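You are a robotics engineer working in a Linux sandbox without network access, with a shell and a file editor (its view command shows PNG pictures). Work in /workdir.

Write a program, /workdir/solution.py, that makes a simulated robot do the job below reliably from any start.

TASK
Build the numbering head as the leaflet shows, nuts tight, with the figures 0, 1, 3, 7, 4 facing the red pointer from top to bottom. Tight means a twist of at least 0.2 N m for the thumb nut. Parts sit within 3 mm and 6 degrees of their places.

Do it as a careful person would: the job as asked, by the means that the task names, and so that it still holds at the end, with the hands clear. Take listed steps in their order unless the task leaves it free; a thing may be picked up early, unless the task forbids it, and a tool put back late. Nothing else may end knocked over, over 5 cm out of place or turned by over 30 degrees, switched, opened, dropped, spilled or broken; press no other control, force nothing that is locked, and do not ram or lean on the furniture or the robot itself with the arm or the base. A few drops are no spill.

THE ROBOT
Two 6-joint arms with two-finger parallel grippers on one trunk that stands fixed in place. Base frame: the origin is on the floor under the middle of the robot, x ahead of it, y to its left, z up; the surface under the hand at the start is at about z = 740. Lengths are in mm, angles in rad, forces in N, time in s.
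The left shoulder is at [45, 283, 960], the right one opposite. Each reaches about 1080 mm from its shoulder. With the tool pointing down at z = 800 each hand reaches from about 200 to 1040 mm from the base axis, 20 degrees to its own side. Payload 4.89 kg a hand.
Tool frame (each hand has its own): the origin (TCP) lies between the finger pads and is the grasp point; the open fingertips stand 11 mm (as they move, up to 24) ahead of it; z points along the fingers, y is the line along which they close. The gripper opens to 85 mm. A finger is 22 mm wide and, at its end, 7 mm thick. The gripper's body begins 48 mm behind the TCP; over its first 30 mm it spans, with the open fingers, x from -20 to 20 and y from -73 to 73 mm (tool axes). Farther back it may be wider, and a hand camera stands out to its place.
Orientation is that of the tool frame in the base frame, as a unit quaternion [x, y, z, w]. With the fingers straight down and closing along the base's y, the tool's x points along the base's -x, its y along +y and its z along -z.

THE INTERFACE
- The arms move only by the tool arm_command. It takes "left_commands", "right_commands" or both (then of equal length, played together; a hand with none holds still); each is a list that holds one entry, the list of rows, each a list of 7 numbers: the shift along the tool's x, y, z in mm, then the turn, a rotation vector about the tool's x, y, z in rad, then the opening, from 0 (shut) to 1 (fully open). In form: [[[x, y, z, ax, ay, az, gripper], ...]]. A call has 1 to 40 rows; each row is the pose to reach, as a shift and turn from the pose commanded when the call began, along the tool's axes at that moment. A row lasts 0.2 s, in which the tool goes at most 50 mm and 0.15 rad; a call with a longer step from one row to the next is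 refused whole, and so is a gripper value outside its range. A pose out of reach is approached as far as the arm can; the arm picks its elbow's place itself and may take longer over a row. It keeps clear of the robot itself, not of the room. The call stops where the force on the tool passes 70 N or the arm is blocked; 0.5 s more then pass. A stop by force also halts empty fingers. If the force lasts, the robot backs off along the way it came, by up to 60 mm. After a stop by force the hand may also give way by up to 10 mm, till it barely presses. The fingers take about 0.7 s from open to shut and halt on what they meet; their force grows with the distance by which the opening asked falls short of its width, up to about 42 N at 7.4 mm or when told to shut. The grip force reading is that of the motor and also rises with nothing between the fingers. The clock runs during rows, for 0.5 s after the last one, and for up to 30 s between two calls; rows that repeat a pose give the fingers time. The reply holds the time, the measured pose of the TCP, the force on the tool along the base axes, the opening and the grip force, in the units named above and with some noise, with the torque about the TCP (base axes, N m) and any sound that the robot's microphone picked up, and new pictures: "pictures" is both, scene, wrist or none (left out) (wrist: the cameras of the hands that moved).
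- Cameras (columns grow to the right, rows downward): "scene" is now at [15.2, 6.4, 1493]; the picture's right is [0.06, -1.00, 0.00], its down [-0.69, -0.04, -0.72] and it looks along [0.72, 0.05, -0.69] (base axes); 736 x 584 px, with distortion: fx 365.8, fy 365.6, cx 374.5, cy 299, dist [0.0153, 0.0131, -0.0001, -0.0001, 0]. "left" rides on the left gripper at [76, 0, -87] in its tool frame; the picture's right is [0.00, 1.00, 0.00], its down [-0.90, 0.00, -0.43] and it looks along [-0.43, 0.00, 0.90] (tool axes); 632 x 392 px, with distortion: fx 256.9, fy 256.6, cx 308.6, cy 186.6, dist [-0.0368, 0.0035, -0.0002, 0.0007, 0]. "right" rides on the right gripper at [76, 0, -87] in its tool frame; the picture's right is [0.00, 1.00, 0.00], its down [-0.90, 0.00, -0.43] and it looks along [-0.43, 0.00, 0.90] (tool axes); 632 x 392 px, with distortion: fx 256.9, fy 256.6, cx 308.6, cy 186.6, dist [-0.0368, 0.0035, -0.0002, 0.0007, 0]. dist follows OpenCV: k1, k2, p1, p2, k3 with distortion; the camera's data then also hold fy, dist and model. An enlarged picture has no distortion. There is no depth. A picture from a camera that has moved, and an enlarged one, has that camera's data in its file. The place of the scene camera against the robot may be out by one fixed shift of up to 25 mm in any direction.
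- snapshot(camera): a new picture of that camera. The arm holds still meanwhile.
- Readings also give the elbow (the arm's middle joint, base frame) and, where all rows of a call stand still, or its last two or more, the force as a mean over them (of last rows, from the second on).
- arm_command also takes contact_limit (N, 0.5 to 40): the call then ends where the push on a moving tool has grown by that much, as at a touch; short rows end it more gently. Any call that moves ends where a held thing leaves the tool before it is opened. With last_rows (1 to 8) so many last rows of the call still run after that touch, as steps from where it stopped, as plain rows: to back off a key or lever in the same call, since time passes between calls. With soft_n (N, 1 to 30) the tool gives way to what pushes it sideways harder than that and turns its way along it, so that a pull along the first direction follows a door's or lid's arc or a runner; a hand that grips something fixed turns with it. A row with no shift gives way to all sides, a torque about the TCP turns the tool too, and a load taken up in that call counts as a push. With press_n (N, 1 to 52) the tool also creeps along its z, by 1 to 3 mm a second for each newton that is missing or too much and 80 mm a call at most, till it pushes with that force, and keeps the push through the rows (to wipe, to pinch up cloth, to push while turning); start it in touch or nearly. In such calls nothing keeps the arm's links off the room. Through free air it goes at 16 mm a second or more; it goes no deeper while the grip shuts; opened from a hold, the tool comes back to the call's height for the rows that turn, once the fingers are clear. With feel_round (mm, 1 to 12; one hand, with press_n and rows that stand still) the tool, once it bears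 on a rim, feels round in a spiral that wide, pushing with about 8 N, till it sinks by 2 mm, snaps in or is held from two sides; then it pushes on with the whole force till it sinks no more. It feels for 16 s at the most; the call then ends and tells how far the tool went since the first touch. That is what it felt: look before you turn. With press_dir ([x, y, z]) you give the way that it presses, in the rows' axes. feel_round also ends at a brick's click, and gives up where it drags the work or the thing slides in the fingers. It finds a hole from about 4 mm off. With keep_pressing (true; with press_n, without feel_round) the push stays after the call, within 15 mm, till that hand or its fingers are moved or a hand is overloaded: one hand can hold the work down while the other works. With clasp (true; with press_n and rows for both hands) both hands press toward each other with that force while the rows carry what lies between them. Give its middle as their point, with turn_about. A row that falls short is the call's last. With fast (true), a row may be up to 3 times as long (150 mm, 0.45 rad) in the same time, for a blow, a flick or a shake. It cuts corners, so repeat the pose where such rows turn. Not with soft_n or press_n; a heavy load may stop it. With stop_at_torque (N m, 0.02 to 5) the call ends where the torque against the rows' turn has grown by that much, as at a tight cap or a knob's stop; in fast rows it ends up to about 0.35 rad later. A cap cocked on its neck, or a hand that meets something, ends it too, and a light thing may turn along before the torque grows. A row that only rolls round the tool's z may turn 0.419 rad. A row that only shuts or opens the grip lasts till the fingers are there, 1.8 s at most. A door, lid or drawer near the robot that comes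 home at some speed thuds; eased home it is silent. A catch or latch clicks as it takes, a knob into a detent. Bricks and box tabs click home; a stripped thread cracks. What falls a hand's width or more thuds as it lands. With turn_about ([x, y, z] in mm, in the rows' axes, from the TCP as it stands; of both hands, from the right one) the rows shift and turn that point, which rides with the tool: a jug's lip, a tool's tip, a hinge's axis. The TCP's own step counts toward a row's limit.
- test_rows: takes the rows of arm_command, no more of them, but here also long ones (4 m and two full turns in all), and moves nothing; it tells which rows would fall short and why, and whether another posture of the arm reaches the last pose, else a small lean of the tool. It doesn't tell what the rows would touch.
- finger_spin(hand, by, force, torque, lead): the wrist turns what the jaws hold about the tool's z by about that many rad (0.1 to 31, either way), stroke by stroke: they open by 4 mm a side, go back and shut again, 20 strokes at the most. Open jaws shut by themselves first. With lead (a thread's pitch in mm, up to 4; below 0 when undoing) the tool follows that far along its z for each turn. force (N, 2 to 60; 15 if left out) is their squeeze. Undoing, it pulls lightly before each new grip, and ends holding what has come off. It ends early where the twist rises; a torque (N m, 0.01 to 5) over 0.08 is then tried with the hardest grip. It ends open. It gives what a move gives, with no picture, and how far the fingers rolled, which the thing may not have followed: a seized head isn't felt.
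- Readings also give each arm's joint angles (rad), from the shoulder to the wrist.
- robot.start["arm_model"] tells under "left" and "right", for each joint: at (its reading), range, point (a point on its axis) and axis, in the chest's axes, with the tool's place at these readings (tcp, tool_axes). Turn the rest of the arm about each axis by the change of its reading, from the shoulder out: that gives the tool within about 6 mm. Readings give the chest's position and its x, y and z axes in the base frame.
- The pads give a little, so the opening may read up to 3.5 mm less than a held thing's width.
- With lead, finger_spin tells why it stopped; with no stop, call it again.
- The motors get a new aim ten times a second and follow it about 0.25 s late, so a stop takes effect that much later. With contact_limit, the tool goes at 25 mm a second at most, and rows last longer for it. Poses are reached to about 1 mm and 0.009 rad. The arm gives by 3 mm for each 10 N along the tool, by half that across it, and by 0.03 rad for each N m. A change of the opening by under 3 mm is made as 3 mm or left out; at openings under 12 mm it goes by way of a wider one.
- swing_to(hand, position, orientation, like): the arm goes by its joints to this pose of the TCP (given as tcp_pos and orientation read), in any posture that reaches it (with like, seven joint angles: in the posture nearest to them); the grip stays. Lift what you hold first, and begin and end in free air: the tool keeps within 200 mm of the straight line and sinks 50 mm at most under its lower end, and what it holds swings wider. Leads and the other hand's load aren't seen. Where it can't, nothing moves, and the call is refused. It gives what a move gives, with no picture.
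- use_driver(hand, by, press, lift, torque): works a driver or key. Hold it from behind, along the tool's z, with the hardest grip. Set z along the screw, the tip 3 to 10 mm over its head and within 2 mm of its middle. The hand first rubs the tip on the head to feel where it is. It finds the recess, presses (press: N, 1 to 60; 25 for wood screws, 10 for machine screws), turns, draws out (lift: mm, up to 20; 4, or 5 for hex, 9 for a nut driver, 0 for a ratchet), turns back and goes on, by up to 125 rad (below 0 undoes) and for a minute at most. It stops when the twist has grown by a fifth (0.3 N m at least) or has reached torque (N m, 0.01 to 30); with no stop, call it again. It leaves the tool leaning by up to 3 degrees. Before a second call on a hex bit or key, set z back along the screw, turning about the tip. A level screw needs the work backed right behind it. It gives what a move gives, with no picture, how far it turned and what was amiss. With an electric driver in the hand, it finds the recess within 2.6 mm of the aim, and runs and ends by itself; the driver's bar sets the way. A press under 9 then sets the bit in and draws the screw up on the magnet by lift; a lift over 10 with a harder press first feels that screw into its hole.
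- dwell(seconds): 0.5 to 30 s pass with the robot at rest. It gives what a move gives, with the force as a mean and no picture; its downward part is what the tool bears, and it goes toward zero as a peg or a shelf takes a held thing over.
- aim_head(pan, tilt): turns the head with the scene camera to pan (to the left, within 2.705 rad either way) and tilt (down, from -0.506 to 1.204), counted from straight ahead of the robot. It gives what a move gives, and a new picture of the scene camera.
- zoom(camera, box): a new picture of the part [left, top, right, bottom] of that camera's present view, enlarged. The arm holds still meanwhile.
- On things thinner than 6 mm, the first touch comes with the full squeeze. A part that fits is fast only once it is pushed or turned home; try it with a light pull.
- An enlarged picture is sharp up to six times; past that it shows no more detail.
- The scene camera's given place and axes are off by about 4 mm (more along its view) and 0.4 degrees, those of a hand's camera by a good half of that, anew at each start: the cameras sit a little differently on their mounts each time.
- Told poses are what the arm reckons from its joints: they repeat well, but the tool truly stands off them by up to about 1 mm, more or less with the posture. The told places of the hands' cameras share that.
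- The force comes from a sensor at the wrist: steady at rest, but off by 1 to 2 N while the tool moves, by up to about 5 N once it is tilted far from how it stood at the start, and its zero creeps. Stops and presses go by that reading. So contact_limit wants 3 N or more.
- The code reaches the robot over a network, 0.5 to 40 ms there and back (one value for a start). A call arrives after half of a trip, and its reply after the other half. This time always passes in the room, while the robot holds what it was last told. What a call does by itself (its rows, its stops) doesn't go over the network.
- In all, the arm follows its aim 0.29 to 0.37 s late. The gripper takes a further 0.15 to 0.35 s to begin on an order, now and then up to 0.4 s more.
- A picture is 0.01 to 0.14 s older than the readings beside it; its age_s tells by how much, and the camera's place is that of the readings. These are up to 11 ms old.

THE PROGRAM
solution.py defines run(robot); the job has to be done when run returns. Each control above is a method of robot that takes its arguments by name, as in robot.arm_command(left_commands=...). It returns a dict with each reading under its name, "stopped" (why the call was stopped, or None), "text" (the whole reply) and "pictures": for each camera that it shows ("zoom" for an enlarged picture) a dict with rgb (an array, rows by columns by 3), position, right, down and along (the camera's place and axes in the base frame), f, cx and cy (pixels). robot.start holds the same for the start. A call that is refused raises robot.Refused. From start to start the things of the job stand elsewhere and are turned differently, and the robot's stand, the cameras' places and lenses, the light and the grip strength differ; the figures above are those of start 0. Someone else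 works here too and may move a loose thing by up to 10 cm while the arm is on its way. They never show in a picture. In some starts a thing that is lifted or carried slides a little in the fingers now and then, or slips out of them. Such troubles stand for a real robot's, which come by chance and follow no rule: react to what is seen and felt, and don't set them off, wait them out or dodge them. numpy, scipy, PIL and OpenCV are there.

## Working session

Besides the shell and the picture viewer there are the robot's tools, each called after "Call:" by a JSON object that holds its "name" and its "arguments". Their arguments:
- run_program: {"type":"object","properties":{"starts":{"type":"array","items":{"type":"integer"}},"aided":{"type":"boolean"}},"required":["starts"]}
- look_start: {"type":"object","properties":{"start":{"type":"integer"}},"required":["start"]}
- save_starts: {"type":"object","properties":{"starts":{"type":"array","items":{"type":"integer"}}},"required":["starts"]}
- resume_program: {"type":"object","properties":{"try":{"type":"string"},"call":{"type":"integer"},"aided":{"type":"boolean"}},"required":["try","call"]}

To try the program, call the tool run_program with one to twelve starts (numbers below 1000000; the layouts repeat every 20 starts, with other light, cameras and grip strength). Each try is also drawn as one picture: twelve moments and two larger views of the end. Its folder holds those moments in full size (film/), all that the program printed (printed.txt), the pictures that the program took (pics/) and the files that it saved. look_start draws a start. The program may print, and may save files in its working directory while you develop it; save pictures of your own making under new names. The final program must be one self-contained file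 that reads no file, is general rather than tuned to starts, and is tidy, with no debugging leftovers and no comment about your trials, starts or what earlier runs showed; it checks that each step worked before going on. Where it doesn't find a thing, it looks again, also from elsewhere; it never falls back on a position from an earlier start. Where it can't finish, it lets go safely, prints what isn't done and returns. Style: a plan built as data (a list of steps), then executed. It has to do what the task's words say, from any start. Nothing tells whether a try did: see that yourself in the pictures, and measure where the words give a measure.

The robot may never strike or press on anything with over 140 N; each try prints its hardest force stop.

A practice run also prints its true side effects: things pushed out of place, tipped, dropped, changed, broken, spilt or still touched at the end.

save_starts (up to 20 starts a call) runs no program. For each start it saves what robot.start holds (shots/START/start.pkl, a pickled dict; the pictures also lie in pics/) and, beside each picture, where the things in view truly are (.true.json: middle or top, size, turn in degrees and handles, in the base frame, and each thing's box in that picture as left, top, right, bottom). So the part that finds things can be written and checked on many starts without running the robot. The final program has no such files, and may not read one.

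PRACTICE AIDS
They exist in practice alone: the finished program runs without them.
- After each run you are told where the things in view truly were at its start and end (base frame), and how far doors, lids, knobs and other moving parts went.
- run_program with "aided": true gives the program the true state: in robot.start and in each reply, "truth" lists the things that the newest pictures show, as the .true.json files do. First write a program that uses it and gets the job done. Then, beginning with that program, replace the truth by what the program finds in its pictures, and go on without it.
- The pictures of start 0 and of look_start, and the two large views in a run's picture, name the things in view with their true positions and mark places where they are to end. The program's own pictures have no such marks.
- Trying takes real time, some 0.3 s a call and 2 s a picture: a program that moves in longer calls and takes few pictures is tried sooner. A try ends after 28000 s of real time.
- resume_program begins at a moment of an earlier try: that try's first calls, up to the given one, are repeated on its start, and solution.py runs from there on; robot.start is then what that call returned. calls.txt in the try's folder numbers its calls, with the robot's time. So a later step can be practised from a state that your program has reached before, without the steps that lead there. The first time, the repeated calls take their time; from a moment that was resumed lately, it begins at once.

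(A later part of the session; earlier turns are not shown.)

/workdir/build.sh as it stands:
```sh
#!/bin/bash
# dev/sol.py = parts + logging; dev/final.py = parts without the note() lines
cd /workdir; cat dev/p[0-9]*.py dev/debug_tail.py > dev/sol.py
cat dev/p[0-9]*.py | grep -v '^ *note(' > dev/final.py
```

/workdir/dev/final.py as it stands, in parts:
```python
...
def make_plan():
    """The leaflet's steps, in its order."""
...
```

```bash
cd /workdir && cat dev/p8_plan.py
```

```text
# ---------------------------------------------------------------- choosing grasps

TILTS, MOST_TILT = np.arange(-5, 6) * np.pi / 20, 0.87
GRIPS = {RING: (0, 6), DISC: (0, 7), NUT: (2, 7), CHEEK: (0, 4), SLEEVE: (30, 20), POST: (0, 12)}
LEAST_GAP, WIDE_GAP = 1.5, 12.0
ENGAGED_Z = 840.0
DETOUR = 40.0
DRAG, TWELVE_WAYS = 45.0, np.arange(12) * np.pi / 6


@dataclass
class Grasp:
    arm: Arm
    pose: np.ndarray
    opening: float
    direct: bool = True


def crowding(gaps):
    """A price for coming near to things."""
    return np.inf if gaps.min() < LEAST_GAP else np.sum(np.maximum(WIDE_GAP - gaps, 0) ** 2) / WIDE_GAP


def out_of_sight(arm, pose, part, obstacles):
    """Whether something stands between the part and the hand's camera, as the hand comes down to the pose."""
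    points = np.vstack([*obstacles, part.centre]) - part.centre
    for rise in (15, 65):
        sight = pose[:3] + rise * UP + tool_axes(pose) @ arm.eye - part.centre
        between = points[(points[:, 2] > 25) & (points[:, 2] < sight[2])]
        if np.any(norm(np.cross(between, unit(sight)), axis=1) < 4):
            return True
    return False


def grip_yaws(part):
    """The tool's yaws at which the part can be gripped and then tilted upright.

    A disc that lies on its face is taken by its corners, so that it will stand on a side half way.
    """
    if not part.is_flat and part.shape is not CHEEK:
        return bearing(part.axes[:, 2]) + np.array([0, np.pi])
    count = part.shape.faces or 24
    return part.yaw + np.arange(count) * 2 * np.pi / count + (np.pi / 2 if part.shape is DISC and part.lean < 1 else 0)


def grip_poses(bench, part, yaw, off_centre):
    """Poses that put the pads on the part as far as the floor allows, or less; each with its price."""
    (level, deepest), width = GRIPS[part.shape], part.shape.width
    middle = part.place([off_centre, 0, level * abs(part.axes[2, 2])])
    floor = max(bench.floor_under(middle + sign * (width / 2 + 4) * heading(yaw + np.pi / 2)) for sign in (1, -1))
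    room = middle[2] - floor - 1.8
    for tilt in TILTS:
        cos, sin = np.cos(tilt), abs(np.sin(tilt))
        inset = min(PAD_HALF_WIDTH, max(room / (cos + sin), PAD_HALF_WIDTH - 25 * sin))
        depth, aside = min(deepest, (room - inset * sin) / cos), np.sign(tilt) * (PAD_HALF_WIDTH - inset)
        pose = np.array([*middle, yaw, tilt])
        for price, x, z in [(0, aside, depth)] + [(20, x, min(depth, 2)) for x in (-8, aside, 8)]:
            if z >= 0 and (PAD_HALF_WIDTH - np.sign(tilt) * x) * sin + z * cos < room + 0.1:
                price += 15 * abs(tilt) + 2 * max(0.0, 3 - z) + 0.4 * abs(off_centre)
                yield price, shifted(pose, -tool_axes(pose) @ [x, 0, fingertip(width) - z])


def grasps(bench, part):
    """Ways to grip the part that are within reach, the plainest first, each with its price."""
    places = (0, -15, 15, -30, 30) if part.shape is CHEEK else (0,)
    poses = [entry for yaw in grip_yaws(part) for place in places for entry in grip_poses(bench, part, yaw, place)]
    found = []
    for arm in bench.arms:
        now = arm.pose
        for price, pose in poses:
            turned = np.hypot(wrap(pose[3] - now[3]), pose[4] - now[4])
            price += 25 * sum(norm(pose[:3] - old[:3]) < 25 and abs(np.sin(pose[3] - old[3])) < 0.5
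                              for old in bench.blocked_grips)
            found.append((price + 0.5 * turned + 3 * (turned > 0.1) + norm(pose[:3] - now[:3]) / 150, arm, pose))
    for price, arm, pose in sorted(found, key=lambda entry: entry[0]):
        if arm.reaches(pose) and arm.reaches(shifted(pose, 40 * UP)):
            yield price, arm, arm.unwound(pose)


def choose_grasp(bench, part, price_after):
    """The best grasp, or None; price_after(arm, pose) rates what has to follow it."""
    obstacles, best, least = bench.obstacles(part.centre, leave_out=part), None, np.inf
    for price, arm, pose in grasps(bench, part):
        if price >= least:
            break
        price += 1.2 * DETOUR * out_of_sight(arm, pose, part, obstacles)
        shut = arm.gaps(pose, obstacles, part.shape.width)
        options = []
        for play, dearer in ((18, 0), (10, 3)) if price + crowding(shut) < least else ():
            opening = part.shape.width + play
            gaps = [shut] + [arm.gaps(shifted(pose, rise * UP), obstacles, opening) for rise in (0, 20, 40)]
            options.append((price + dearer + crowding(np.min(gaps, axis=0)), opening))
        total, opening = min(options, default=(np.inf, 0))
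        if total < least and total + (after := price_after(arm, pose)) < least:
            least, best = total + after, Grasp(arm, pose, opening, after < DETOUR)
    return best


def drag_shifts(bench, part, obstacles):
    """Shifts that take the part away from what is round it and towards the arms, the best first."""
    walls = np.vstack([points[points[:, 2] > part.bottom + 2] for points in obstacles] + [np.zeros(3)])

    def price(shift):
        rooms = [norm((walls[:, None] - part.corners()[::3] - share * shift)[..., :2], axis=-1).min()
                 for share in (0.3, 0.6, 1)]
        return 0.1 * min(norm(part.centre + shift - arm.shoulder) for arm in bench.arms) - np.minimum(rooms, 25).sum()

    return sorted((DRAG * heading(angle) for angle in TWELVE_WAYS), key=price)


def choose_drag(bench, part):
    """An arm, its pose with the shut fingertips on the part, and a shift that draws it into the open, if any does."""
    obstacles = bench.obstacles(part.centre, leave_out=part)
    uphill = max(part.corners(), key=lambda corner: corner[2]) - part.centre
    for shift in drag_shifts(bench, part, obstacles)[:7] if part.bottom < PLATE_Z + 3 else ():
        spot, choices = part.centre + (0.2 * part.shape.width * unit(shift) if part.is_flat else 0.6 * uphill), []
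        for arm, yaw, tilt in product(bench.arms, TWELVE_WAYS, (0.0, -0.45, 0.45, -0.9, 0.9)):
            pose = np.array([*spot[:2], part.top, yaw, tilt])
            pose = shifted(pose, -tool_axes(pose) @ [np.sign(tilt) * PAD_HALF_WIDTH, 0, fingertip(0)])
            stations = [shifted(pose, way) for way in (0, shift / 2, shift, 30 * UP)]
            if all(arm.reaches(station) for station in stations):
                gaps = np.min([arm.gaps(station, obstacles, 0) for station in stations], axis=0)
                choices.append((crowding(gaps) + 5 * abs(tilt) + norm(pose[:3] - arm.position) / 150, arm, pose))
        least, arm, pose = min(choices, key=lambda choice: choice[0], default=(np.inf, None, None))
        if least < np.inf:
            return arm, arm.unwound(pose), shift
    return None, None, None


def choose_slide(bench, direction, length, riding):
    """A shift of the base by that length in about that direction that keeps it on the table and off other things."""
    things = [thing for thing in bench.loose + bench.holders()[1:] if thing not in riding]
    others = np.vstack([thing.place(thing.shape.skin) for thing in things + [bench.leaflet]])
    near_edge = GRID[bench.table][:, 0].min()

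    def gap(shift):
        return min(BASE.gap_to(bench.base.local(others - shift) * [1, 1, 0]),
                   bench.base.centre[0] + shift[0] - BASE.width / 2 - near_edge, WIDE_GAP)

    shift = max((length / np.cos(aside) * heading(direction + aside) for aside in (0, 0.35, -0.35, 0.7, -0.7)), key=gap)
    if gap(shift) <= 0:
        raise Trouble("there is no room to move the base")
    return shift


def resting_tilt(held):
    """The tilt at which the held part can be put down, and the quarter turns it then is from upright."""
    tilt = np.arctan2(-held.axes[0, 2], -held.axes[2, 2])
    if not held.shape.one_way_up:
        tilt = wrap(2 * tilt) / 2
    quarters = np.ceil((abs(tilt) - MOST_TILT) / (np.pi / 2))
    return tilt - np.sign(tilt) * quarters * np.pi / 2, int(quarters)


def put_poses(arm, held, target, yaw, any_way=False):
    """Poses that bring the held part to the target, those nearest to that yaw first."""
    tilt = resting_tilt(held)[0]
    if any_way or not held.shape.faces:
        yaws = yaw + np.arange(16) * np.pi / 8
    else:
        first = target.yaw - bearing(tool_axes([0, 0, 0, 0, tilt]) @ held.axes[:, 0])
        yaws = [first] if held.shape is DISC else [first, first + np.pi]
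    poses = [np.array([0, 0, 0, turned, tilt]) for turned in yaws]
    poses = [arm.unwound(shifted(pose, target.centre - tool_axes(pose) @ held.centre)) for pose in poses]
    return sorted(poses, key=lambda pose: abs(pose[3] - yaw))


def choose_put(arm, held, poses, yaw, obstacles, stations, leeway=0.0):
    """The price of the best of the poses, and that pose; the hand has to be free at its stations(pose)."""
    best, least = None, np.inf
    for pose in poses:
        price, on_the_way = 0.5 * abs(pose[3] - yaw), stations(pose)
        if price < least and all(arm.reaches(station, leeway) for station in on_the_way):
            gaps = [arm.gaps(station, obstacles, held.shape.width + 12) for station in on_the_way]
            price += crowding(np.min(gaps + [arm.gaps(on_the_way[0], obstacles, held.shape.width)], axis=0) + leeway)
            if price < least:
                best, least = pose, price
    return least, best


def choose_threading(bench, arm, held, seat, yaw, obstacles, leeway=0.0):
    """The price and pose of the best way to bring the held part down the post to its seat."""
    if resting_tilt(held)[1]:
        return np.inf, None
    target = seat.on(bench.base)
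    rises = np.linspace(max(0.0, ENGAGED_Z - target.bottom), TIP_Z + 15 - target.bottom, 3)
    price, pose = choose_put(arm, held, put_poses(arm, held, target, yaw), yaw, obstacles,
                             lambda pose: [shifted(pose, rise * UP) for rise in rises], leeway)
    if pose is not None and seat.shape is DISC:
        price += 0.3 * (lowest_free(arm, pose, DISC.width, obstacles, rises[0], step=8)[2] - pose[2])
    return price, pose


def lowest_free(arm, pose, width, obstacles, rise, step=2):
    """The pose raised, by rise at most, so that the hand is free there and all the way up."""
    while rise > 0:
        lower = shifted(pose, max(0.0, rise - step) * UP)
        if not arm.reaches(lower) or min(arm.gaps(lower, obstacles, w).min() for w in (width, width + 12)) < 2.7:
            break
        rise = max(0.0, rise - step)
    return shifted(pose, rise * UP)


def free_spots(bench):
    """Empty places on the table, the roomiest and easiest to reach for both hands first."""
    free = bench.table.astype(np.uint8)
    cells = np.round((np.vstack(bench.obstacles()) - GRID[0, 0])[:, :2] / CELL).astype(int)
    free[tuple(np.clip(cells, 0, np.array(free.shape) - 1).T)] = 0
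    room = (cv2.distanceTransform(free, cv2.DIST_L2, 5) * CELL)[::12, ::12]
    spots = GRID[::12, ::12]
    beyond = sum(np.maximum(norm((spots - arm.shoulder)[..., :2], axis=-1) - 860, 0) for arm in bench.arms)
    price = 0.3 * beyond - np.minimum(room, 100) + 0.02 * norm(spots - bench.base.centre * [1, 1, 0], axis=-1)
    return spots[room > 55][np.argsort(price[room > 55])]


def choose_rest(bench, arm):
    """A pose that puts the held part on a free place of the table, from where it can be taken on."""
    held, (tilt, quarters) = arm.held, resting_tilt(arm.held)
    level = np.array([*-tool_axes([0, 0, 0, 0, tilt]) @ held.centre, 0, tilt])
    height = TABLE_Z - min(underside(level, arm.opening, held), underside(level, arm.opening) - 2)
    choices = []
    for spot in free_spots(bench)[:100]:
        target = Thing(held.shape, spot + height * UP)

        def stations(pose):
            mirrored = [*(pose[:3] + 2 * (target.centre - pose[:3]) * [1, 1, 0] + 5 * UP), pose[3], -pose[4]]
            return [pose, shifted(pose, 40 * UP)] + [np.array(mirrored)] * bool(quarters)

        poses = put_poses(arm, held, target, arm.pose[3], any_way=True)
        price, pose = choose_put(arm, held, poses, arm.pose[3], bench.obstacles(spot), stations)
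        if pose is not None:
            choices.append((price + 0.5 * len(choices), pose))
        if len(choices) == 6:
            break
    if not choices:
        raise Trouble(f"no free place for the {held.shape.name}")
    return min(choices, key=lambda entry: entry[0])[1]
```

```bash
cd /workdir && cat dev/p9_job.py; cat dev/debug_tail.py dev/drop_tail.py
```

```text
# ---------------------------------------------------------------- the work

THREAD_PITCH = 1.25
NUT_TORQUE = 0.3
NUT_RUN = 6.6
SPIN_Z = TIP_Z + 42
PLACE_TOLERANCE, TURN_TOLERANCE = 2.8, np.radians(3)


class Job:
    def __init__(self, robot):
        self.bench = Bench(robot)
        self.tried, self.maybe_on, self.maybe_turned = [], set(), []

    # The steps of the plan.

    def look_round(self):
        if not self.bench.lined_up:
            self.bench.find_fixtures()
            self.bench.line_up_cameras()
        self.bench.survey()

    def bring_base_near(self):
        """Draws the base in, if no hand could stand upright over both of its posts."""
        for _ in range(3):
            arm, beyond = self.reach_to_posts()
            if beyond < -4:
                return
            self.draw_base(bearing(arm.shoulder - self.bench.base.centre), beyond + 12)
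        raise Trouble("the base is out of reach")

    def mount(self, seat):
        """Brings a part to its seat, unless an earlier attempt has got it on, and sees that it is there."""
        in_doubt = seat in self.maybe_on or self.bench.missing(seat.shape) > 0
        part = self.inspect(seat, SURE_FIT if seat.shape is RING else GOOD_FIT) if in_doubt else None
        if part is None:
            if self.maybe_turned and self.bench.to_mount(CHEEK):
                self.check(self.maybe_turned.pop())
            self.thread(self.fetch(seat), seat)
            part = self.inspect(seat)
        self.settle(part, seat)
        self.bench.filled.append(seat)

    def check(self, seat):
        """Puts a mounted part right again if it is seen to have moved, while it can yet be got at."""
        part = self.inspect(seat)
        if part:
            self.settle(part, seat)

    def tighten(self, seat):
        """Screws down the nut that rests on the seat's post, till it takes the torque."""
        bench, resting = self.bench, replace(seat, level=seat.level + NUT_RUN)
        if self.nearest_arm(seat.on(bench.base))[1] > 0:
            raise Trouble("the nut is out of reach")
        self.stand_over(seat)
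        nut = self.inspect(seat)
        if nut is None:
            bench.filled = [other for other in bench.filled if other != resting]
            self.mount(resting)
            nut = resting.on(bench.base)
        arm, reach_down = self.stand_over(seat), fingertip(NUT.width)
        if arm.touch(upright_pose(arm, seat.on(bench.base).centre, nut.bottom + NUT.foot + 1.5 + reach_down)):
            raise Trouble("something is in the way of the fingers")
        tight = False
        for _ in range(6):
            room = arm.position[2] - reach_down - PLATE_Z - seat.level - 1.5
            if tight or room < 0.3:
                break
            reply = bench.controls.call("finger_spin", hand=arm.side, lead=THREAD_PITCH, torque=NUT_TORQUE,
                                        by=min(16.0, 2 * np.pi * room / THREAD_PITCH))
            note("spin", arm.position, reply["text"])
            tight = "rose to the torque" in reply["text"]
            if reply["stopped"] and "strokes slip" not in reply["text"]:
                break
        self.withdraw(arm)
        nut = self.inspect(seat)
        if not tight or nut is None or not self.is_seated(nut, seat):
            raise Trouble("the nut isn't tight on the cheek")
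        bench.filled = [other for other in bench.filled if other != resting] + [seat]

    def clear_hands(self):
        for arm in self.bench.arms:
            if arm.held is not None:
                self.set_down(arm)
            if not arm.is_parked:
                arm.set_opening(max(arm.asked_opening, 40.0))
                self.bench.park(arm)

    def recover(self):
        """Frees the hands and takes stock after a mishap; a falling part may have turned the uppermost disc."""
        self.maybe_turned = [seat for seat in self.bench.filled if seat.shape is DISC][-1:]
        self.clear_hands()
        self.look_round()
        if self.reach_to_posts()[1] > 0:
            self.bring_base_near()

    # Taking, threading and putting down.

    def nearest_arm(self, thing):
        """The arm that can best stand upright over the thing, and by how much it falls short of that."""
        return min(((arm, arm.shortfall(upright_pose(arm, thing.centre, SPIN_Z))) for arm in self.bench.arms),
                   key=lambda entry: entry[1])

    def reach_to_posts(self):
        """The nearest arm and its shortfall for the post that is harder to reach."""
        return max((self.nearest_arm(post) for post in self.bench.posts()), key=lambda entry: entry[1])

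    def stand_over(self, seat, aside=0.0, opening=NUT.width + 12):
        """Brings the nearer hand upright over the seat, turned aside by that much; returns its arm."""
        spot = seat.on(self.bench.base)
        arm, _ = self.nearest_arm(spot)
        arm.set_opening(opening)
        self.bench.fly(arm, upright_pose(arm, spot.centre, SPIN_Z) + [0, 0, 0, aside, 0])
        return arm

    def draw_base(self, direction, length):
        """Slides the base by a bare post, in about that direction; what lies on its plate goes along."""
        bench = self.bench
        riding = [thing for thing in bench.loose if bench.floor_under(thing.centre) == bench.base.top]
        shift = choose_slide(bench, direction, length, riding)
        post = min(bench.posts(), key=lambda post: (sum(post.distance(part) < 1 for part in bench.mounted()),
                                                    -post.centre @ shift))
        grasp = choose_grasp(bench, post, lambda arm, pose: 0.0 if arm.reaches(shifted(pose, shift)) else np.inf)
        if grasp is None:
            raise Trouble("the base can't be moved")
        arm, before = grasp.arm, bench.base.centre
        arm.set_opening(grasp.opening)
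        bench.fly(arm, shifted(grasp.pose, 75 * UP))
        bench.look_at_base(arm)
        pose = shifted(grasp.pose, bench.base.centre - before)
        self.grip(arm, post, pose)
        arm.touch(shifted(pose, shift), force=35)
        arm.held = None
        arm.set_opening(grasp.opening)
        for thing in [bench.base] + riding:
            thing.centre = thing.centre + (arm.position - pose[:3]) * [1, 1, 0]
        self.withdraw(arm)
        bench.look_at_base(arm, span=15)

    def next_part(self, shape):
        """The part to take next; while one of its kind is missing, that one is searched for first."""
        bench = self.bench
        find_fallen = partial(bench.find_fallen, shape)
        for look_again in (bench.survey, find_fallen, bench.sweep, find_fallen):
            if bench.missing(shape) > 0:
                look_again()
        parts = [thing for thing in bench.loose if thing.shape is shape]
        if not parts:
            raise Trouble(f"no {shape.name} is found")
        self.tried.append(min(parts, key=lambda thing: (sum(thing.distance(other) < 12 for other in self.tried),
                                                        thing.distance(bench.base) > 90, thing.centre[0])))
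        return self.tried[-1]

    def fetch(self, seat):
        """Takes up a part so that it can go to the seat, putting it down and taking it anew if need be."""
        part = self.next_part(seat.shape)
        for _ in range(5):
            grasp = self.take(part, seat)
            if grasp.direct:
                return grasp.arm
            part = self.set_down(grasp.arm)
        raise Trouble(f"no way to bring the {seat.shape.name} to its post")

    def take(self, part, seat):
        bench = self.bench

        def price_after(arm, pose):
            held = in_tool(part, pose)
            quarters = resting_tilt(held)[1]
            if quarters or (part.shape is DISC and part.lean > 1):
                return DETOUR * (1 + 2 * quarters)
            return min(DETOUR, choose_threading(bench, arm, held, seat, pose[3], round_base)[0])

        for looks in range(9):
            if part is None or part.shape is not seat.shape:
                raise Trouble(f"the {seat.shape.name} isn't where it was")
            round_base = bench.obstacles(bench.base.centre, leave_out=part)
            grasp = choose_grasp(bench, part, price_after)
            if grasp is None:
                part = bench.look_from_above(self.draw_out(part) if looks else part)
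                continue
            arm, way = grasp.arm, grasp.pose - grasp.arm.pose
            note("grasp", arm.side, grasp.pose, grasp.opening, grasp.direct)
            arm.set_opening(grasp.opening)
            if looks >= 2 and norm(way[:2]) < 2.5 and norm(way[3:]) < 0.1:
                self.grip(arm, part, grasp.pose)
                bench.loose.remove(part)
                arm.rise(27)
                return grasp
            clear = part.top + 8 - underside(grasp.pose, grasp.opening)
            bench.fly(arm, shifted(grasp.pose, (clear if looks else clear + 50) * UP))
            part = bench.look_at(arm, part, 6 if looks else 20)
        raise Trouble(f"the {seat.shape.name} can't be taken")

    def draw_out(self, part):
        """Draws a part that lies too near to other things into the open, or else the base from it; returns it."""
        arm, pose, shift = choose_drag(self.bench, part)
        if arm is None:
            if part.distance(self.bench.base) > 130:
                raise Trouble(f"no way to get at the {part.shape.name}")
            self.draw_base(np.pi, DRAG)
            return part
        note("drag", arm.side, pose, shift)
        arm.set_opening(0.0)
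        self.bench.fly(arm, shifted(pose, 12 * UP))
        arm.touch(pose)
        arm.press(np.outer(np.linspace(-0.25, 1, 26).clip(0), shift), 5, contact_limit=25)
        note("drawn", arm.position - pose[:3], arm.reading("ft_force"))
        part.centre = part.centre + 0.7 * (arm.position - pose[:3]) * [1, 1, 0]
        arm.rise(25)
        return part

    def grip(self, arm, part, pose):
        if arm.touch(pose):
            self.bench.blocked_grips.append(pose)
            arm.rise(30)
            raise Trouble(f"something is in the way at the {part.shape.name}")
        opening = arm.asked_opening
        arm.set_opening(0.0)
        note("grip", arm.position - pose[:3], arm.opening, arm.reading("ft_force"))
        if not -4 < arm.opening - part.shape.width < 3.5:
            arm.set_opening(opening)
            arm.rise(30)
            raise Trouble(f"the {part.shape.name} isn't between the pads")
        arm.held = arm.to_tool(part)
        arm.held.centre[1] = 0.0

    def release(self, arm):
        width, arm.held = arm.held.shape.width, None
        arm.set_opening(width + 12)
        self.withdraw(arm)

    def withdraw(self, arm):
        arm.rise(max(10.0, TIP_Z + 15 - underside(arm.pose, arm.opening, arm.held)))

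    def threading_pose(self, arm, seat):
        obstacles = self.bench.obstacles(self.bench.base.centre)
        _, pose = choose_threading(self.bench, arm, arm.held, seat, arm.pose[3], obstacles, leeway=1.3)
        if pose is None:
            raise Trouble(f"the {seat.shape.name} can't go to its post as it is held")
        return pose

    def thread(self, arm, seat):
        """Lowers the held part over its post and lets it go as far down as the hand can get."""
        bench, over_tip = self.bench, TIP_Z - PLATE_Z - seat.level
        for _ in range(3):
            pose = self.threading_pose(arm, seat)
            bench.fly(arm, shifted(pose, (over_tip + 25 + seat.shape.slide) * UP + 30 * heading(pose[3])))
            bench.look_at_base(arm)
            bench.look_in_hand(arm)
            pose = self.threading_pose(arm, seat)
            self.maybe_on.add(seat)
            bench.fly(arm, shifted(pose, (over_tip + 20 + seat.shape.slide) * UP))
            arm.go(shifted(pose, (over_tip + 6) * UP))
            note("over", arm.position - pose[:3])
            if self.lower(arm, pose, seat):
                return self.release(arm)
            self.withdraw(arm)
            self.maybe_on.discard(seat)
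        raise Trouble(f"the {seat.shape.name} doesn't go over its post")

    def lower(self, arm, pose, seat):
        """Lowers the part towards the pose, feeling its way where it is held up; tells whether it got through."""
        seat_z = PLATE_Z + seat.level
        goal = lowest_free(arm, pose, seat.shape.width, self.bench.obstacles(pose[:3]), max(0.0, ENGAGED_Z - seat_z))
        through = max(seat_z, ENGAGED_Z) + 3
        for _ in range(2):
            arm.touch(np.array([*arm.position[:2], goal[2] - 3 * (seat.shape is NUT), *goal[3:]]))
            level = seat_z + arm.position[2] - pose[2]
            note("lowered", level, arm.position - pose[:3], arm.reading("ft_force"))
            if level < through:
                return True
            arm.press(np.zeros((1, 3)), 8, feel_round=3 if level > TIP_Z - 4 else 2)
            note("felt", arm.position - pose[:3], arm.controls.readings["stopped"])
            if seat_z + arm.position[2] - pose[2] < through:
                if arm.position[2] < goal[2] - 1:
                    arm.go(shifted(arm.pose, (goal[2] - arm.position[2]) * UP))
                return True
        return False

    def set_down(self, arm):
        """Puts the held part on a free place of the table; returns it."""
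        bench, held = self.bench, arm.held
        pose = choose_rest(bench, arm)
        note("rest", pose)
        bench.fly(arm, shifted(pose, (20 + held.shape.slide) * UP))
        arm.touch(shifted(pose, -0.5 * UP))
        put = arm.from_tool(held)
        bench.loose.append(levelled(lying(held.shape, put.centre, TABLE_Z, put.axes)))
        arm.held = None
        arm.set_opening(held.shape.width + 12)
        arm.rise(bench.loose[-1].top + 15 - underside(arm.pose, arm.opening))
        return bench.loose[-1]

    # Checking and correcting.

    def inspect(self, seat, least=GOOD_FIT):
        """The part that is on the seat's post, at or over the seat, or None; looks from up to four sides."""
        bench, empty = self.bench, 0
        arm = next((arm for arm in bench.arms if not arm.is_parked), None)
        for aside in ([None] if arm else []) + [1.0, -1.0, 2.2]:
            if aside is not None:
                arm = self.stand_over(seat, aside, opening=70.0)
            if bench.sees_base(arm, seats=[seat]):
                part = bench.look_at_seat(arm, seat, least)
                empty += aside is not None
                if part or empty == 2:
                    return part
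        raise Trouble("the base isn't where it was")

    def is_seated(self, part, seat):
        target = seat.on(self.bench.base)
        turned = abs(wrap(part.yaw - target.yaw)) if seat.shape is DISC else 0.0
        return abs(part.centre[2] - target.centre[2]) < PLACE_TOLERANCE and turned < TURN_TOLERANCE

    def settle(self, part, seat):
        """Corrects the part that was seen on the post, till it sits right."""
        for corrections_left in (2, 1, 0):
            if part is None:
                raise Trouble(f"the {seat.shape.name} isn't on its post")
            if self.is_seated(part, seat):
                return
            if corrections_left:
                self.reseat(part, seat)
                part = self.inspect(seat)
        raise Trouble(f"the {seat.shape.name} doesn't sit right")

    def reseat(self, part, seat):
        """Takes a part that is on its post once more, turns it right and lowers it."""
        bench, target = self.bench, seat.on(self.bench.base)
        rise = part.centre[2] - target.centre[2]
        part = standing(part.shape, target.centre, target.bottom + rise, part.yaw)

        def price_after(arm, pose):
            held = in_tool(part, pose)
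            return choose_put(arm, held, put_poses(arm, held, target, pose[3]), pose[3], bench.obstacles(target.centre),
                              lambda put: [shifted(put, max(rise, 0) * UP)])[0]

        grasp = choose_grasp(bench, part, price_after)
        if grasp is None or not grasp.direct:
            raise Trouble(f"the {seat.shape.name} can't be turned where it is")
        arm = grasp.arm
        arm.set_opening(grasp.opening)
        bench.fly(arm, shifted(grasp.pose, (TIP_Z + 15 - underside(grasp.pose, grasp.opening)) * UP))
        bench.look_at_base(arm)
        moved = seat.on(bench.base).centre - target.centre
        self.grip(arm, Thing(part.shape, part.centre + moved, part.axes), shifted(grasp.pose, moved))
        start = arm.pose
        pose = put_poses(arm, arm.held, seat.on(bench.base), start[3])[0]
        arm.follow([shifted(step, part.centre + moved + UP - step[:3] - tool_axes(step) @ arm.held.centre)
                    for step in line(start, np.array([*start[:3], *pose[3:]]))])
        if rise > PLACE_TOLERANCE:
            self.lower(arm, pose, seat)
        self.release(arm)


# ---------------------------------------------------------------- the plan

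FIGURES_FROM_THE_TOP = (0, 1, 3, 7, 4)
ATTEMPTS = 7


@dataclass
class Step:
    words: str
    action: Callable
    arguments: tuple = ()


def make_plan():
    """The leaflet's steps, in its order."""
    plan = [Step("find the base and the parts", Job.look_round), Step("bring the base within reach", Job.bring_base_near)]
    level = 0.0
    for figure in reversed(FIGURES_FROM_THE_TOP):
        ring, disc = Seat(RING, ("front",), level), Seat(DISC, ("front",), level + RING.height, figure)
        plan += [Step(f"put on the ring under figure {figure}", Job.mount, (ring,)),
                 Step(f"put on the disc with figure {figure}", Job.mount, (disc,))]
        level = disc.level + DISC.height
    plan += [Step("put on the sleeve", Job.mount, (Seat(SLEEVE, ("rear",), 0.0),)),
             Step("check the top disc", Job.check, (disc,)),
             Step("put on the top cheek", Job.mount, (Seat(CHEEK, ("front", "rear"), level),))]
    level += CHEEK.height
    for post in ("rear", "front"):
        plan += [Step(f"put on the {post} nut", Job.mount, (Seat(NUT, (post,), level + NUT_RUN),)),
                 Step(f"tighten the {post} nut", Job.tighten, (Seat(NUT, (post,), level),))]
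    return plan + [Step("take the hands away", Job.clear_hands)]


def carry_out(job, step):
    """Tries a step till it has worked, with a fresh look at the table after each mishap."""
    for attempt in range(ATTEMPTS):
        try:
            if attempt:
                job.recover()
            step.action(job, *step.arguments)
            return True
        except Trouble as trouble:
            print(f"{step.words}: {trouble}")
            note("TROUBLE", trouble)
    return False


def run(robot):
    job, plan = Job(robot), make_plan()
    for done, step in enumerate(plan):
        note("STEP", step.words)
        if not carry_out(job, step):
            carry_out(job, plan[-1])
            print("Not done:", "; ".join(left.words for left in plan[done:-1]))
            return
    print("The numbering head is built and both nuts are tight.")


# ---- development logging
np.set_printoptions(precision=2, suppress=True, linewidth=250)
_D = dict(calls=0, robot=None, t=0, n=0)
_call0, _measure0 = Controls.call, measure
def _call(self, control, **a):
    _D['calls'] += 1
    r = _call0(self, control, **a)
    _D['t'] = r.get('t', _D['t'])
    if r.get('stopped'): note('stopped', control, r['stopped'][:70])
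    snd = [l for l in r['text'].split('\n') if 'sound' in l or 'microphone' in l]
    if snd: note('SOUND', snd)
    return r
Controls.call = _call
def measure(view, guesses, span, slack, *a, **k):
    thing, q = _measure0(view, guesses, span, slack, *a, **k)
    _D['last'] = (view, thing, q)
    return thing, q
def _fmt(x):
    if isinstance(x, Thing):
        return '%s%s y%.1f a%s' % (x.shape.name.split()[-1], x.centre.round(2), np.degrees(x.yaw), np.degrees(x.axes[:2, 2]).round(1))
    if isinstance(x, float): return '%.2f' % x
    if isinstance(x, str) and '\n' in x:
        return str([l for l in x.split('\n') if not l.startswith(('left_', 'right_', 'chest', 'head', 't:')) and 'joints allow' not in l])
    return str(x)
def note(*a):
    if isinstance(a[-1], View):
        _D['last'] = (a[-1], a[1], a[2]); a = a[:-1]
        if a[2] < 0.65 or not a[1].is_flat or a[1].lean > 1:
            import pickle
            v = _D['last'][0]
            pickle.dump(dict(rgb=v.rgb, eye=v.eye, axes=v.axes, f=v.f, middle=v.middle, cover=v.cover.astype(np.float16), name=a[1].shape.name, centre=a[1].centre, taxes=a[1].axes), open('view_%03d.pkl' % _D['calls'], 'wb'))
    if a[0] == 'STEP':
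        import resource, time
        a = a + ('| %dMB %ds' % (resource.getrusage(resource.RUSAGE_SELF).ru_maxrss / 1024, time.process_time()),) if 'away' in a[1] else a
    with open('log.txt', 'a') as f: f.write('%d t%.0f ' % (_D['calls'], _D['t']) + ' '.join(map(_fmt, a)) + '\n')
    if a[0] in ('base', 'calibration', 'part', 'held', 'seat') and 'last' in _D:
        view, thing, q = _D['last']
        im = view.rgb.copy(); im[view.cover > 0] = (im[view.cover > 0] * 0.7 + np.array([0, 0, 70])).astype(np.uint8)
        pts, px, _ = seen_edges(view, thing)
        for p in px[view.shows(pts)]: cv2.circle(im, (int(round(p[0] * 16)), int(round(p[1] * 16))), 12, (255, 0, 255), -1, cv2.LINE_AA, 4)
        cv2.putText(im, '%d %s %.2f' % (_D['calls'], a[0], q), (3, 380), 0, 0.7, (255, 255, 0), 2)
        cv2.imwrite('fit_%03d_%s.jpg' % (_D['calls'], a[0]), im[..., ::-1])


# ---- fault injection: lets go of parts in mid-carry
_rng = np.random.RandomState()
_left = {}
_thread0 = Job.thread
def _thread(self, arm, seat):
    if _left.setdefault(seat, DROPS.get(seat.shape.name, 0)) > 0:
        _left[seat] -= 1
        bench = self.bench
        pose = self.threading_pose(arm, seat)
        goal = shifted(pose, (TIP_Z - PLATE_Z - seat.level + 25 + seat.shape.slide) * UP + 30 * heading(pose[3]))
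        for other in bench.arms:
            if other is not arm: bench.park(other)
        path = bench.route(arm, arm.drawn_in(arm.unwound(goal)))
        k = _rng.randint(int(FROM * len(path)), len(path))
        if k > 3: arm.follow(path[:k - 3])
        poses = path[max(0, k - 3):k + 5]; first = min(k, 2) if k > 3 else max(0, k - 1)
        position, axes = arm.position, arm.axes
        rows = [[float(v) for v in (*((p[:3] - position) @ axes), *Rotation.from_matrix(axes.T @ tool_axes(p)).as_rotvec(), 0 if i < first else (seat.shape.width + 5) / 85)] for i, p in enumerate(poses + [poses[-1]] * 2)]
        note('DROP', seat.shape.name, k, len(path), path[k])
        bench.controls.call('arm_command', **{arm.side + '_commands': [rows]})
        arm.asked_opening = seat.shape.width + 5; arm.held = None
        raise Trouble('let go on purpose')
    _thread0(self, arm, seat)
Job.thread = _thread
_plan0 = make_plan
def make_plan():
    return [s for i, s in enumerate(_plan0()) if KEEP is None or i in KEEP]
```

```bash
cd /workdir && ./build.sh && cp dev/final.py solution.py && python3 -c "import solution; print(len(solution.make_plan()))" && cat dev/ed.py dev/brief.py && ls runs/035_start3 | head -40 && head -30 runs/035_start3/log.txt
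```

```text
20
def sub(f,a,b,n=1):
    f='/workdir/dev/'+f if not f.startswith('/') else f
    s=open(f).read(); assert s.count(a)>=1,(f,a); assert n==0 or s.count(a)==n,(f,a,s.count(a)); open(f,'w').write(s.replace(a,b))
import sys,re,glob
for d in sys.argv[1:]:
    print('==',d); cur=None; out=[]
    for l in open(d+'/log.txt'):
        w=l.split()
        if len(w)<3: continue
        k=w[2]; n=lambda: [float(x) for x in re.findall(r'-?\d+\.\d*',l.split(k,1)[1])]
        if k=='STEP': out.append('\n%s %s %s:'%(w[0],w[1],' '.join(w[3:]).replace('put on the ','').replace('figure ','')[:14]))
        elif k=='grasp': g=n(); last='%s(%.1f,%.2f)%s'%(w[3][0].upper(),g[3],g[4],'' if w[-1]=='True' else '*')
        elif k=='part': out.append('p%s'%w[-1][1:])
        elif k=='plain': out.append('ANY')
        elif k=='grip': g=n(); out.append('%s g%.1f f%.0f'%(last if 'last' in dir() else '',g[3],g[6]))
        elif k=='held':
            a=re.findall(r'\[([^\]]*)\]',l); c1,a1,c0,a0=[[float(x) for x in s.split()] for s in a]; q=re.search(r'\] (\d\.\d+) ',l).group(1)
            out.append('h%s d%.1f/%.1f/%.0f'%(q[1:],c1[0]-c0[0],c1[2]-c0[2],a1[0]-a0[0]))
        elif k=='lowered': g=n(); out.append('drop%.0f'%g[3])
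        elif k=='felt': out.append('FELT%.0f'%n()[2])
        elif k=='seat':
            a=re.findall(r'\[([^\]]*)\]',l); c1,a1,c0,a0=[[float(x) for x in s.split()] for s in a]; q=re.search(r'\] (\d\.\d+) ',l).group(1); y=[float(x) for x in re.findall(r' y(-?\d+\.\d)',l)]
            out.append('s%s z%.1f'%(q[1:],c1[2]-c0[2])+(' y%.1f'%((y[0]-y[1]+18)%36-18) if 'disc' in l else ''))
        elif k=='base': 
            if float(w[-1])<0.65: out.append('b%s'%w[-1][1:])
        elif k=='TROUBLE': out.append('<<%s %s>>'%(w[0],' '.join(w[3:])[:60]))
        elif k=='SOUND': out.append('SOUND')
        elif k=='rest': out.append('REST')
        elif k=='spin': out.append('spin%s'%re.search(r'rolled: (\d+)',l).group(1))
    print(' '.join(out))
calls.txt
film
film.png
fit_007_base.jpg
fit_010_base.jpg
fit_012_base.jpg
fit_014_base.jpg
fit_019_base.jpg
fit_021_base.jpg
fit_023_base.jpg
fit_029_base.jpg
fit_033_base.jpg
fit_039_base.jpg
fit_042_part.jpg
fit_048_base.jpg
fit_052_part.jpg
fit_058_base.jpg
fit_061_part.jpg
fit_067_base.jpg
fit_070_part.jpg
fit_076_base.jpg
fit_079_part.jpg
fit_085_base.jpg
fit_088_part.jpg
fit_094_base.jpg
fit_097_part.jpg
log.txt
pics
printed.txt
solution.py
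view_042.pkl
view_052.pkl
view_061.pkl
view_070.pkl
view_079.pkl
view_088.pkl
view_097.pkl
0 t0 STEP find the base and the parts
7 t7 base base[936.83 120.38 755.01] y2.9 a[0.1 0.1] 0.43
10 t31 base base[899.41 110.63 752.88] y3.2 a[-0.1  0.2] 0.88
12 t34 base base[901.09 109.77 753.12] y3.2 a[0.2 0.1] 0.81
14 t40 base base[898.54 109.89 749.69] y3.2 a[-0.1 -0.2] 0.73
14 t40 eye error [ 0.75  1.48 -2.9 ]
19 t54 base base[903.34 108.96 743.69] y2.8 a[0.1 0.1] 0.77
21 t57 base base[901.39 107.34 743.98] y2.8 a[ 0.1 -0.1] 0.75
23 t63 base base[902.33 110.43 744.91] y2.9 a[-0.1  0.2] 0.76
23 t63 eye error [-1.77 -0.86  4.8 ]
23 t63 head shift [-34.94 -11.87  -5.31]
29 t70 base base[905.66 108.9  748.88] y2.8 a[-0.1  0.2] 0.44
29 t70 survey base[905.66 108.9  748.88] y2.8 a[-0.1  0.2] leaflet[1058.81  188.    872.16] y0.0 a[-50.8   0. ] board[ 873.41 -229.58  744.  ] y-21.9 a[0. 0.] disc[842.22 242.06 746.5 ] y13.8 a[0. 0.] disc[856.96 379.99 746.5 ] y10.6 a[0. 0.] disc[975.9  451.45 746.5 ] y0.6 a[0. 0.] disc[819.66 493.16 746.5 ] y21.2 a[0. 0.] disc[842.36 -54.8  746.5 ] y7.5 a[0. 0.] ring[ 930.02 -252.31  758.5 ] y-21.9 a[0. 0.] ring[ 986.79 -275.1   758.5 ] y-21.9 a[0. 0.] ring[ 816.68 -206.78  758.5 ] y-21.9 a[0. 0.] ring[ 873.41 -229.58  758.5 ] y-21.9 a[0. 0.] ring[ 760.04 -184.07  758.5 ] y-21.9 a[0. 0.] nut[ 748.75 -108.93  747.  ] y-0.1 a[0. 0.] nut[ 813.21 -369.6   747.  ] y-0.2 a[0. 0.] sleeve[937.85 -91.79 795.  ] y-2.7 a[0. 0.] cheek[700.27  84.84 744.01] y118.9 a[0. 0.]
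29 t70 STEP bring the base within reach
33 t84 base base[900.09 109.4  749.84] y3.2 a[-0.1  0.2] 0.75
35 t90 grip [-0.51 -0.3   0.64] 8.10 [0.1, -2.8, 0.0]
39 t95 base base[876.75 115.99 749.78] y-4.8 a[-0.2  0.1] 0.75
39 t95 STEP put on the ring under figure 4
39 t95 grasp left [ 760.6  -184.29  776.34   -0.38    0.16] 44 True
42 t102 plain nut[ 775.18 -177.46  754.54] y-22.8 a[-0.1  0.4] 0.52 any nut[ 775.12 -177.48  754.59] y-1.7 a[-0.   0.5] 0.53
42 t102 part nut[ 775.18 -177.46  754.54] y-22.8 a[0. 0.] 0.52
42 t102 TROUBLE the spacer ring isn't where it was
48 t119 base base[864.8  113.7  749.17] y-5.2 a[-0.1 -0.2] 0.61
48 t119 survey base[864.8  113.7  749.17] y-5.2 a[-0.1 -0.2] leaflet[1058.81  188.    872.16] y0.0 a[-50.8   0. ] board[ 873.3  -229.57  744.  ] y-21.9 a[0. 0.] disc[842.06 242.07 746.5 ] y13.7 a[0. 0.] disc[856.85 379.91 746.5 ] y10.6 a[0. 0.] disc[819.61 493.23 746.5 ] y20.5 a[0. 0.] disc[975.8  451.36 746.5 ] y0.2 a[0. 0.] disc[842.29 -54.73 746.5 ] y7.6 a[0. 0.] ring[ 929.93 -252.26  758.5 ] y-21.9 a[0. 0.] ring[ 986.67 -275.11  758.5 ] y-21.9 a[0. 0.] ring[ 816.57 -206.76  758.5 ] y-21.9 a[0. 0.] ring[ 759.93 -184.03  758.5 ] y-21.9 a[0. 0.] ring[ 873.27 -229.51  758.5 ] y-21.9 a[0. 0.] nut[ 748.62 -108.86  747.  ] y-0.1 a[0. 0.] nut[ 813.31 -369.72  747.  ] y-0.2 a[0. 0.] sleeve[937.71 -91.79 795.  ] y2.7 a[0. 0.] cheek[700.16  84.88 744.  ] y119.0 a[0. 0.]
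48 t119 grasp right [ 812.93 -205.3   776.17   -0.38    0.47] 44 True
52 t133 plain nut[ 831.95 -199.49  753.88] y-22.0 a[ 0.1 -0.1] 0.46 any nut[ 837.91 -201.28  760.19] y167.6 a[-54.9  16.3] 0.48
52 t133 part nut[ 831.95 -199.49  753.88] y-22.0 a[0. 0.] 0.46
52 t133 TROUBLE the spacer ring isn't where it was
58 t148 base base[864.69 113.7  749.22] y-5.2 a[-0.1 -0.2] 0.61
58 t148 survey base[864.69 113.7  749.22] y-5.2 a[-0.1 -0.2] leaflet[1056.81  188.    872.16] y0.0 a[-50.8   0. ] board[ 873.44 -229.58  744.  ] y-21.9 a[0. 0.] disc[842.17 242.01 746.5 ] y13.9 a[0. 0.] disc[856.98 379.96 746.5 ] y10.7 a[0. 0.] disc[975.94 451.45 746.5 ] y0.5 a[0. 0.] disc[819.71 493.12 746.5 ] y21.1 a[0. 0.] disc[842.37 -54.78 746.5 ] y7.5 a[0. 0.] ring[ 930.03 -252.31  758.5 ] y-21.9 a[0. 0.] ring[ 816.69 -206.77  758.5 ] y-21.9 a[0. 0.] ring[ 986.84 -275.11  758.5 ] y-21.9 a[0. 0.] ring[ 873.37 -229.57  758.5 ] y-21.9 a[0. 0.] ring[ 760.03 -184.05  758.5 ] y-21.9 a[0. 0.] nut[ 748.74 -108.89  747.  ] y-0.1 a[0. 0.] nut[ 813.18 -369.64  747.  ] y-0.2 a[0. 0.] sleeve[937.86 -91.79 795.  ] y-2.8 a[0. 0.] cheek[700.25  84.87 744.  ] y119.0 a[0. 0.]
```

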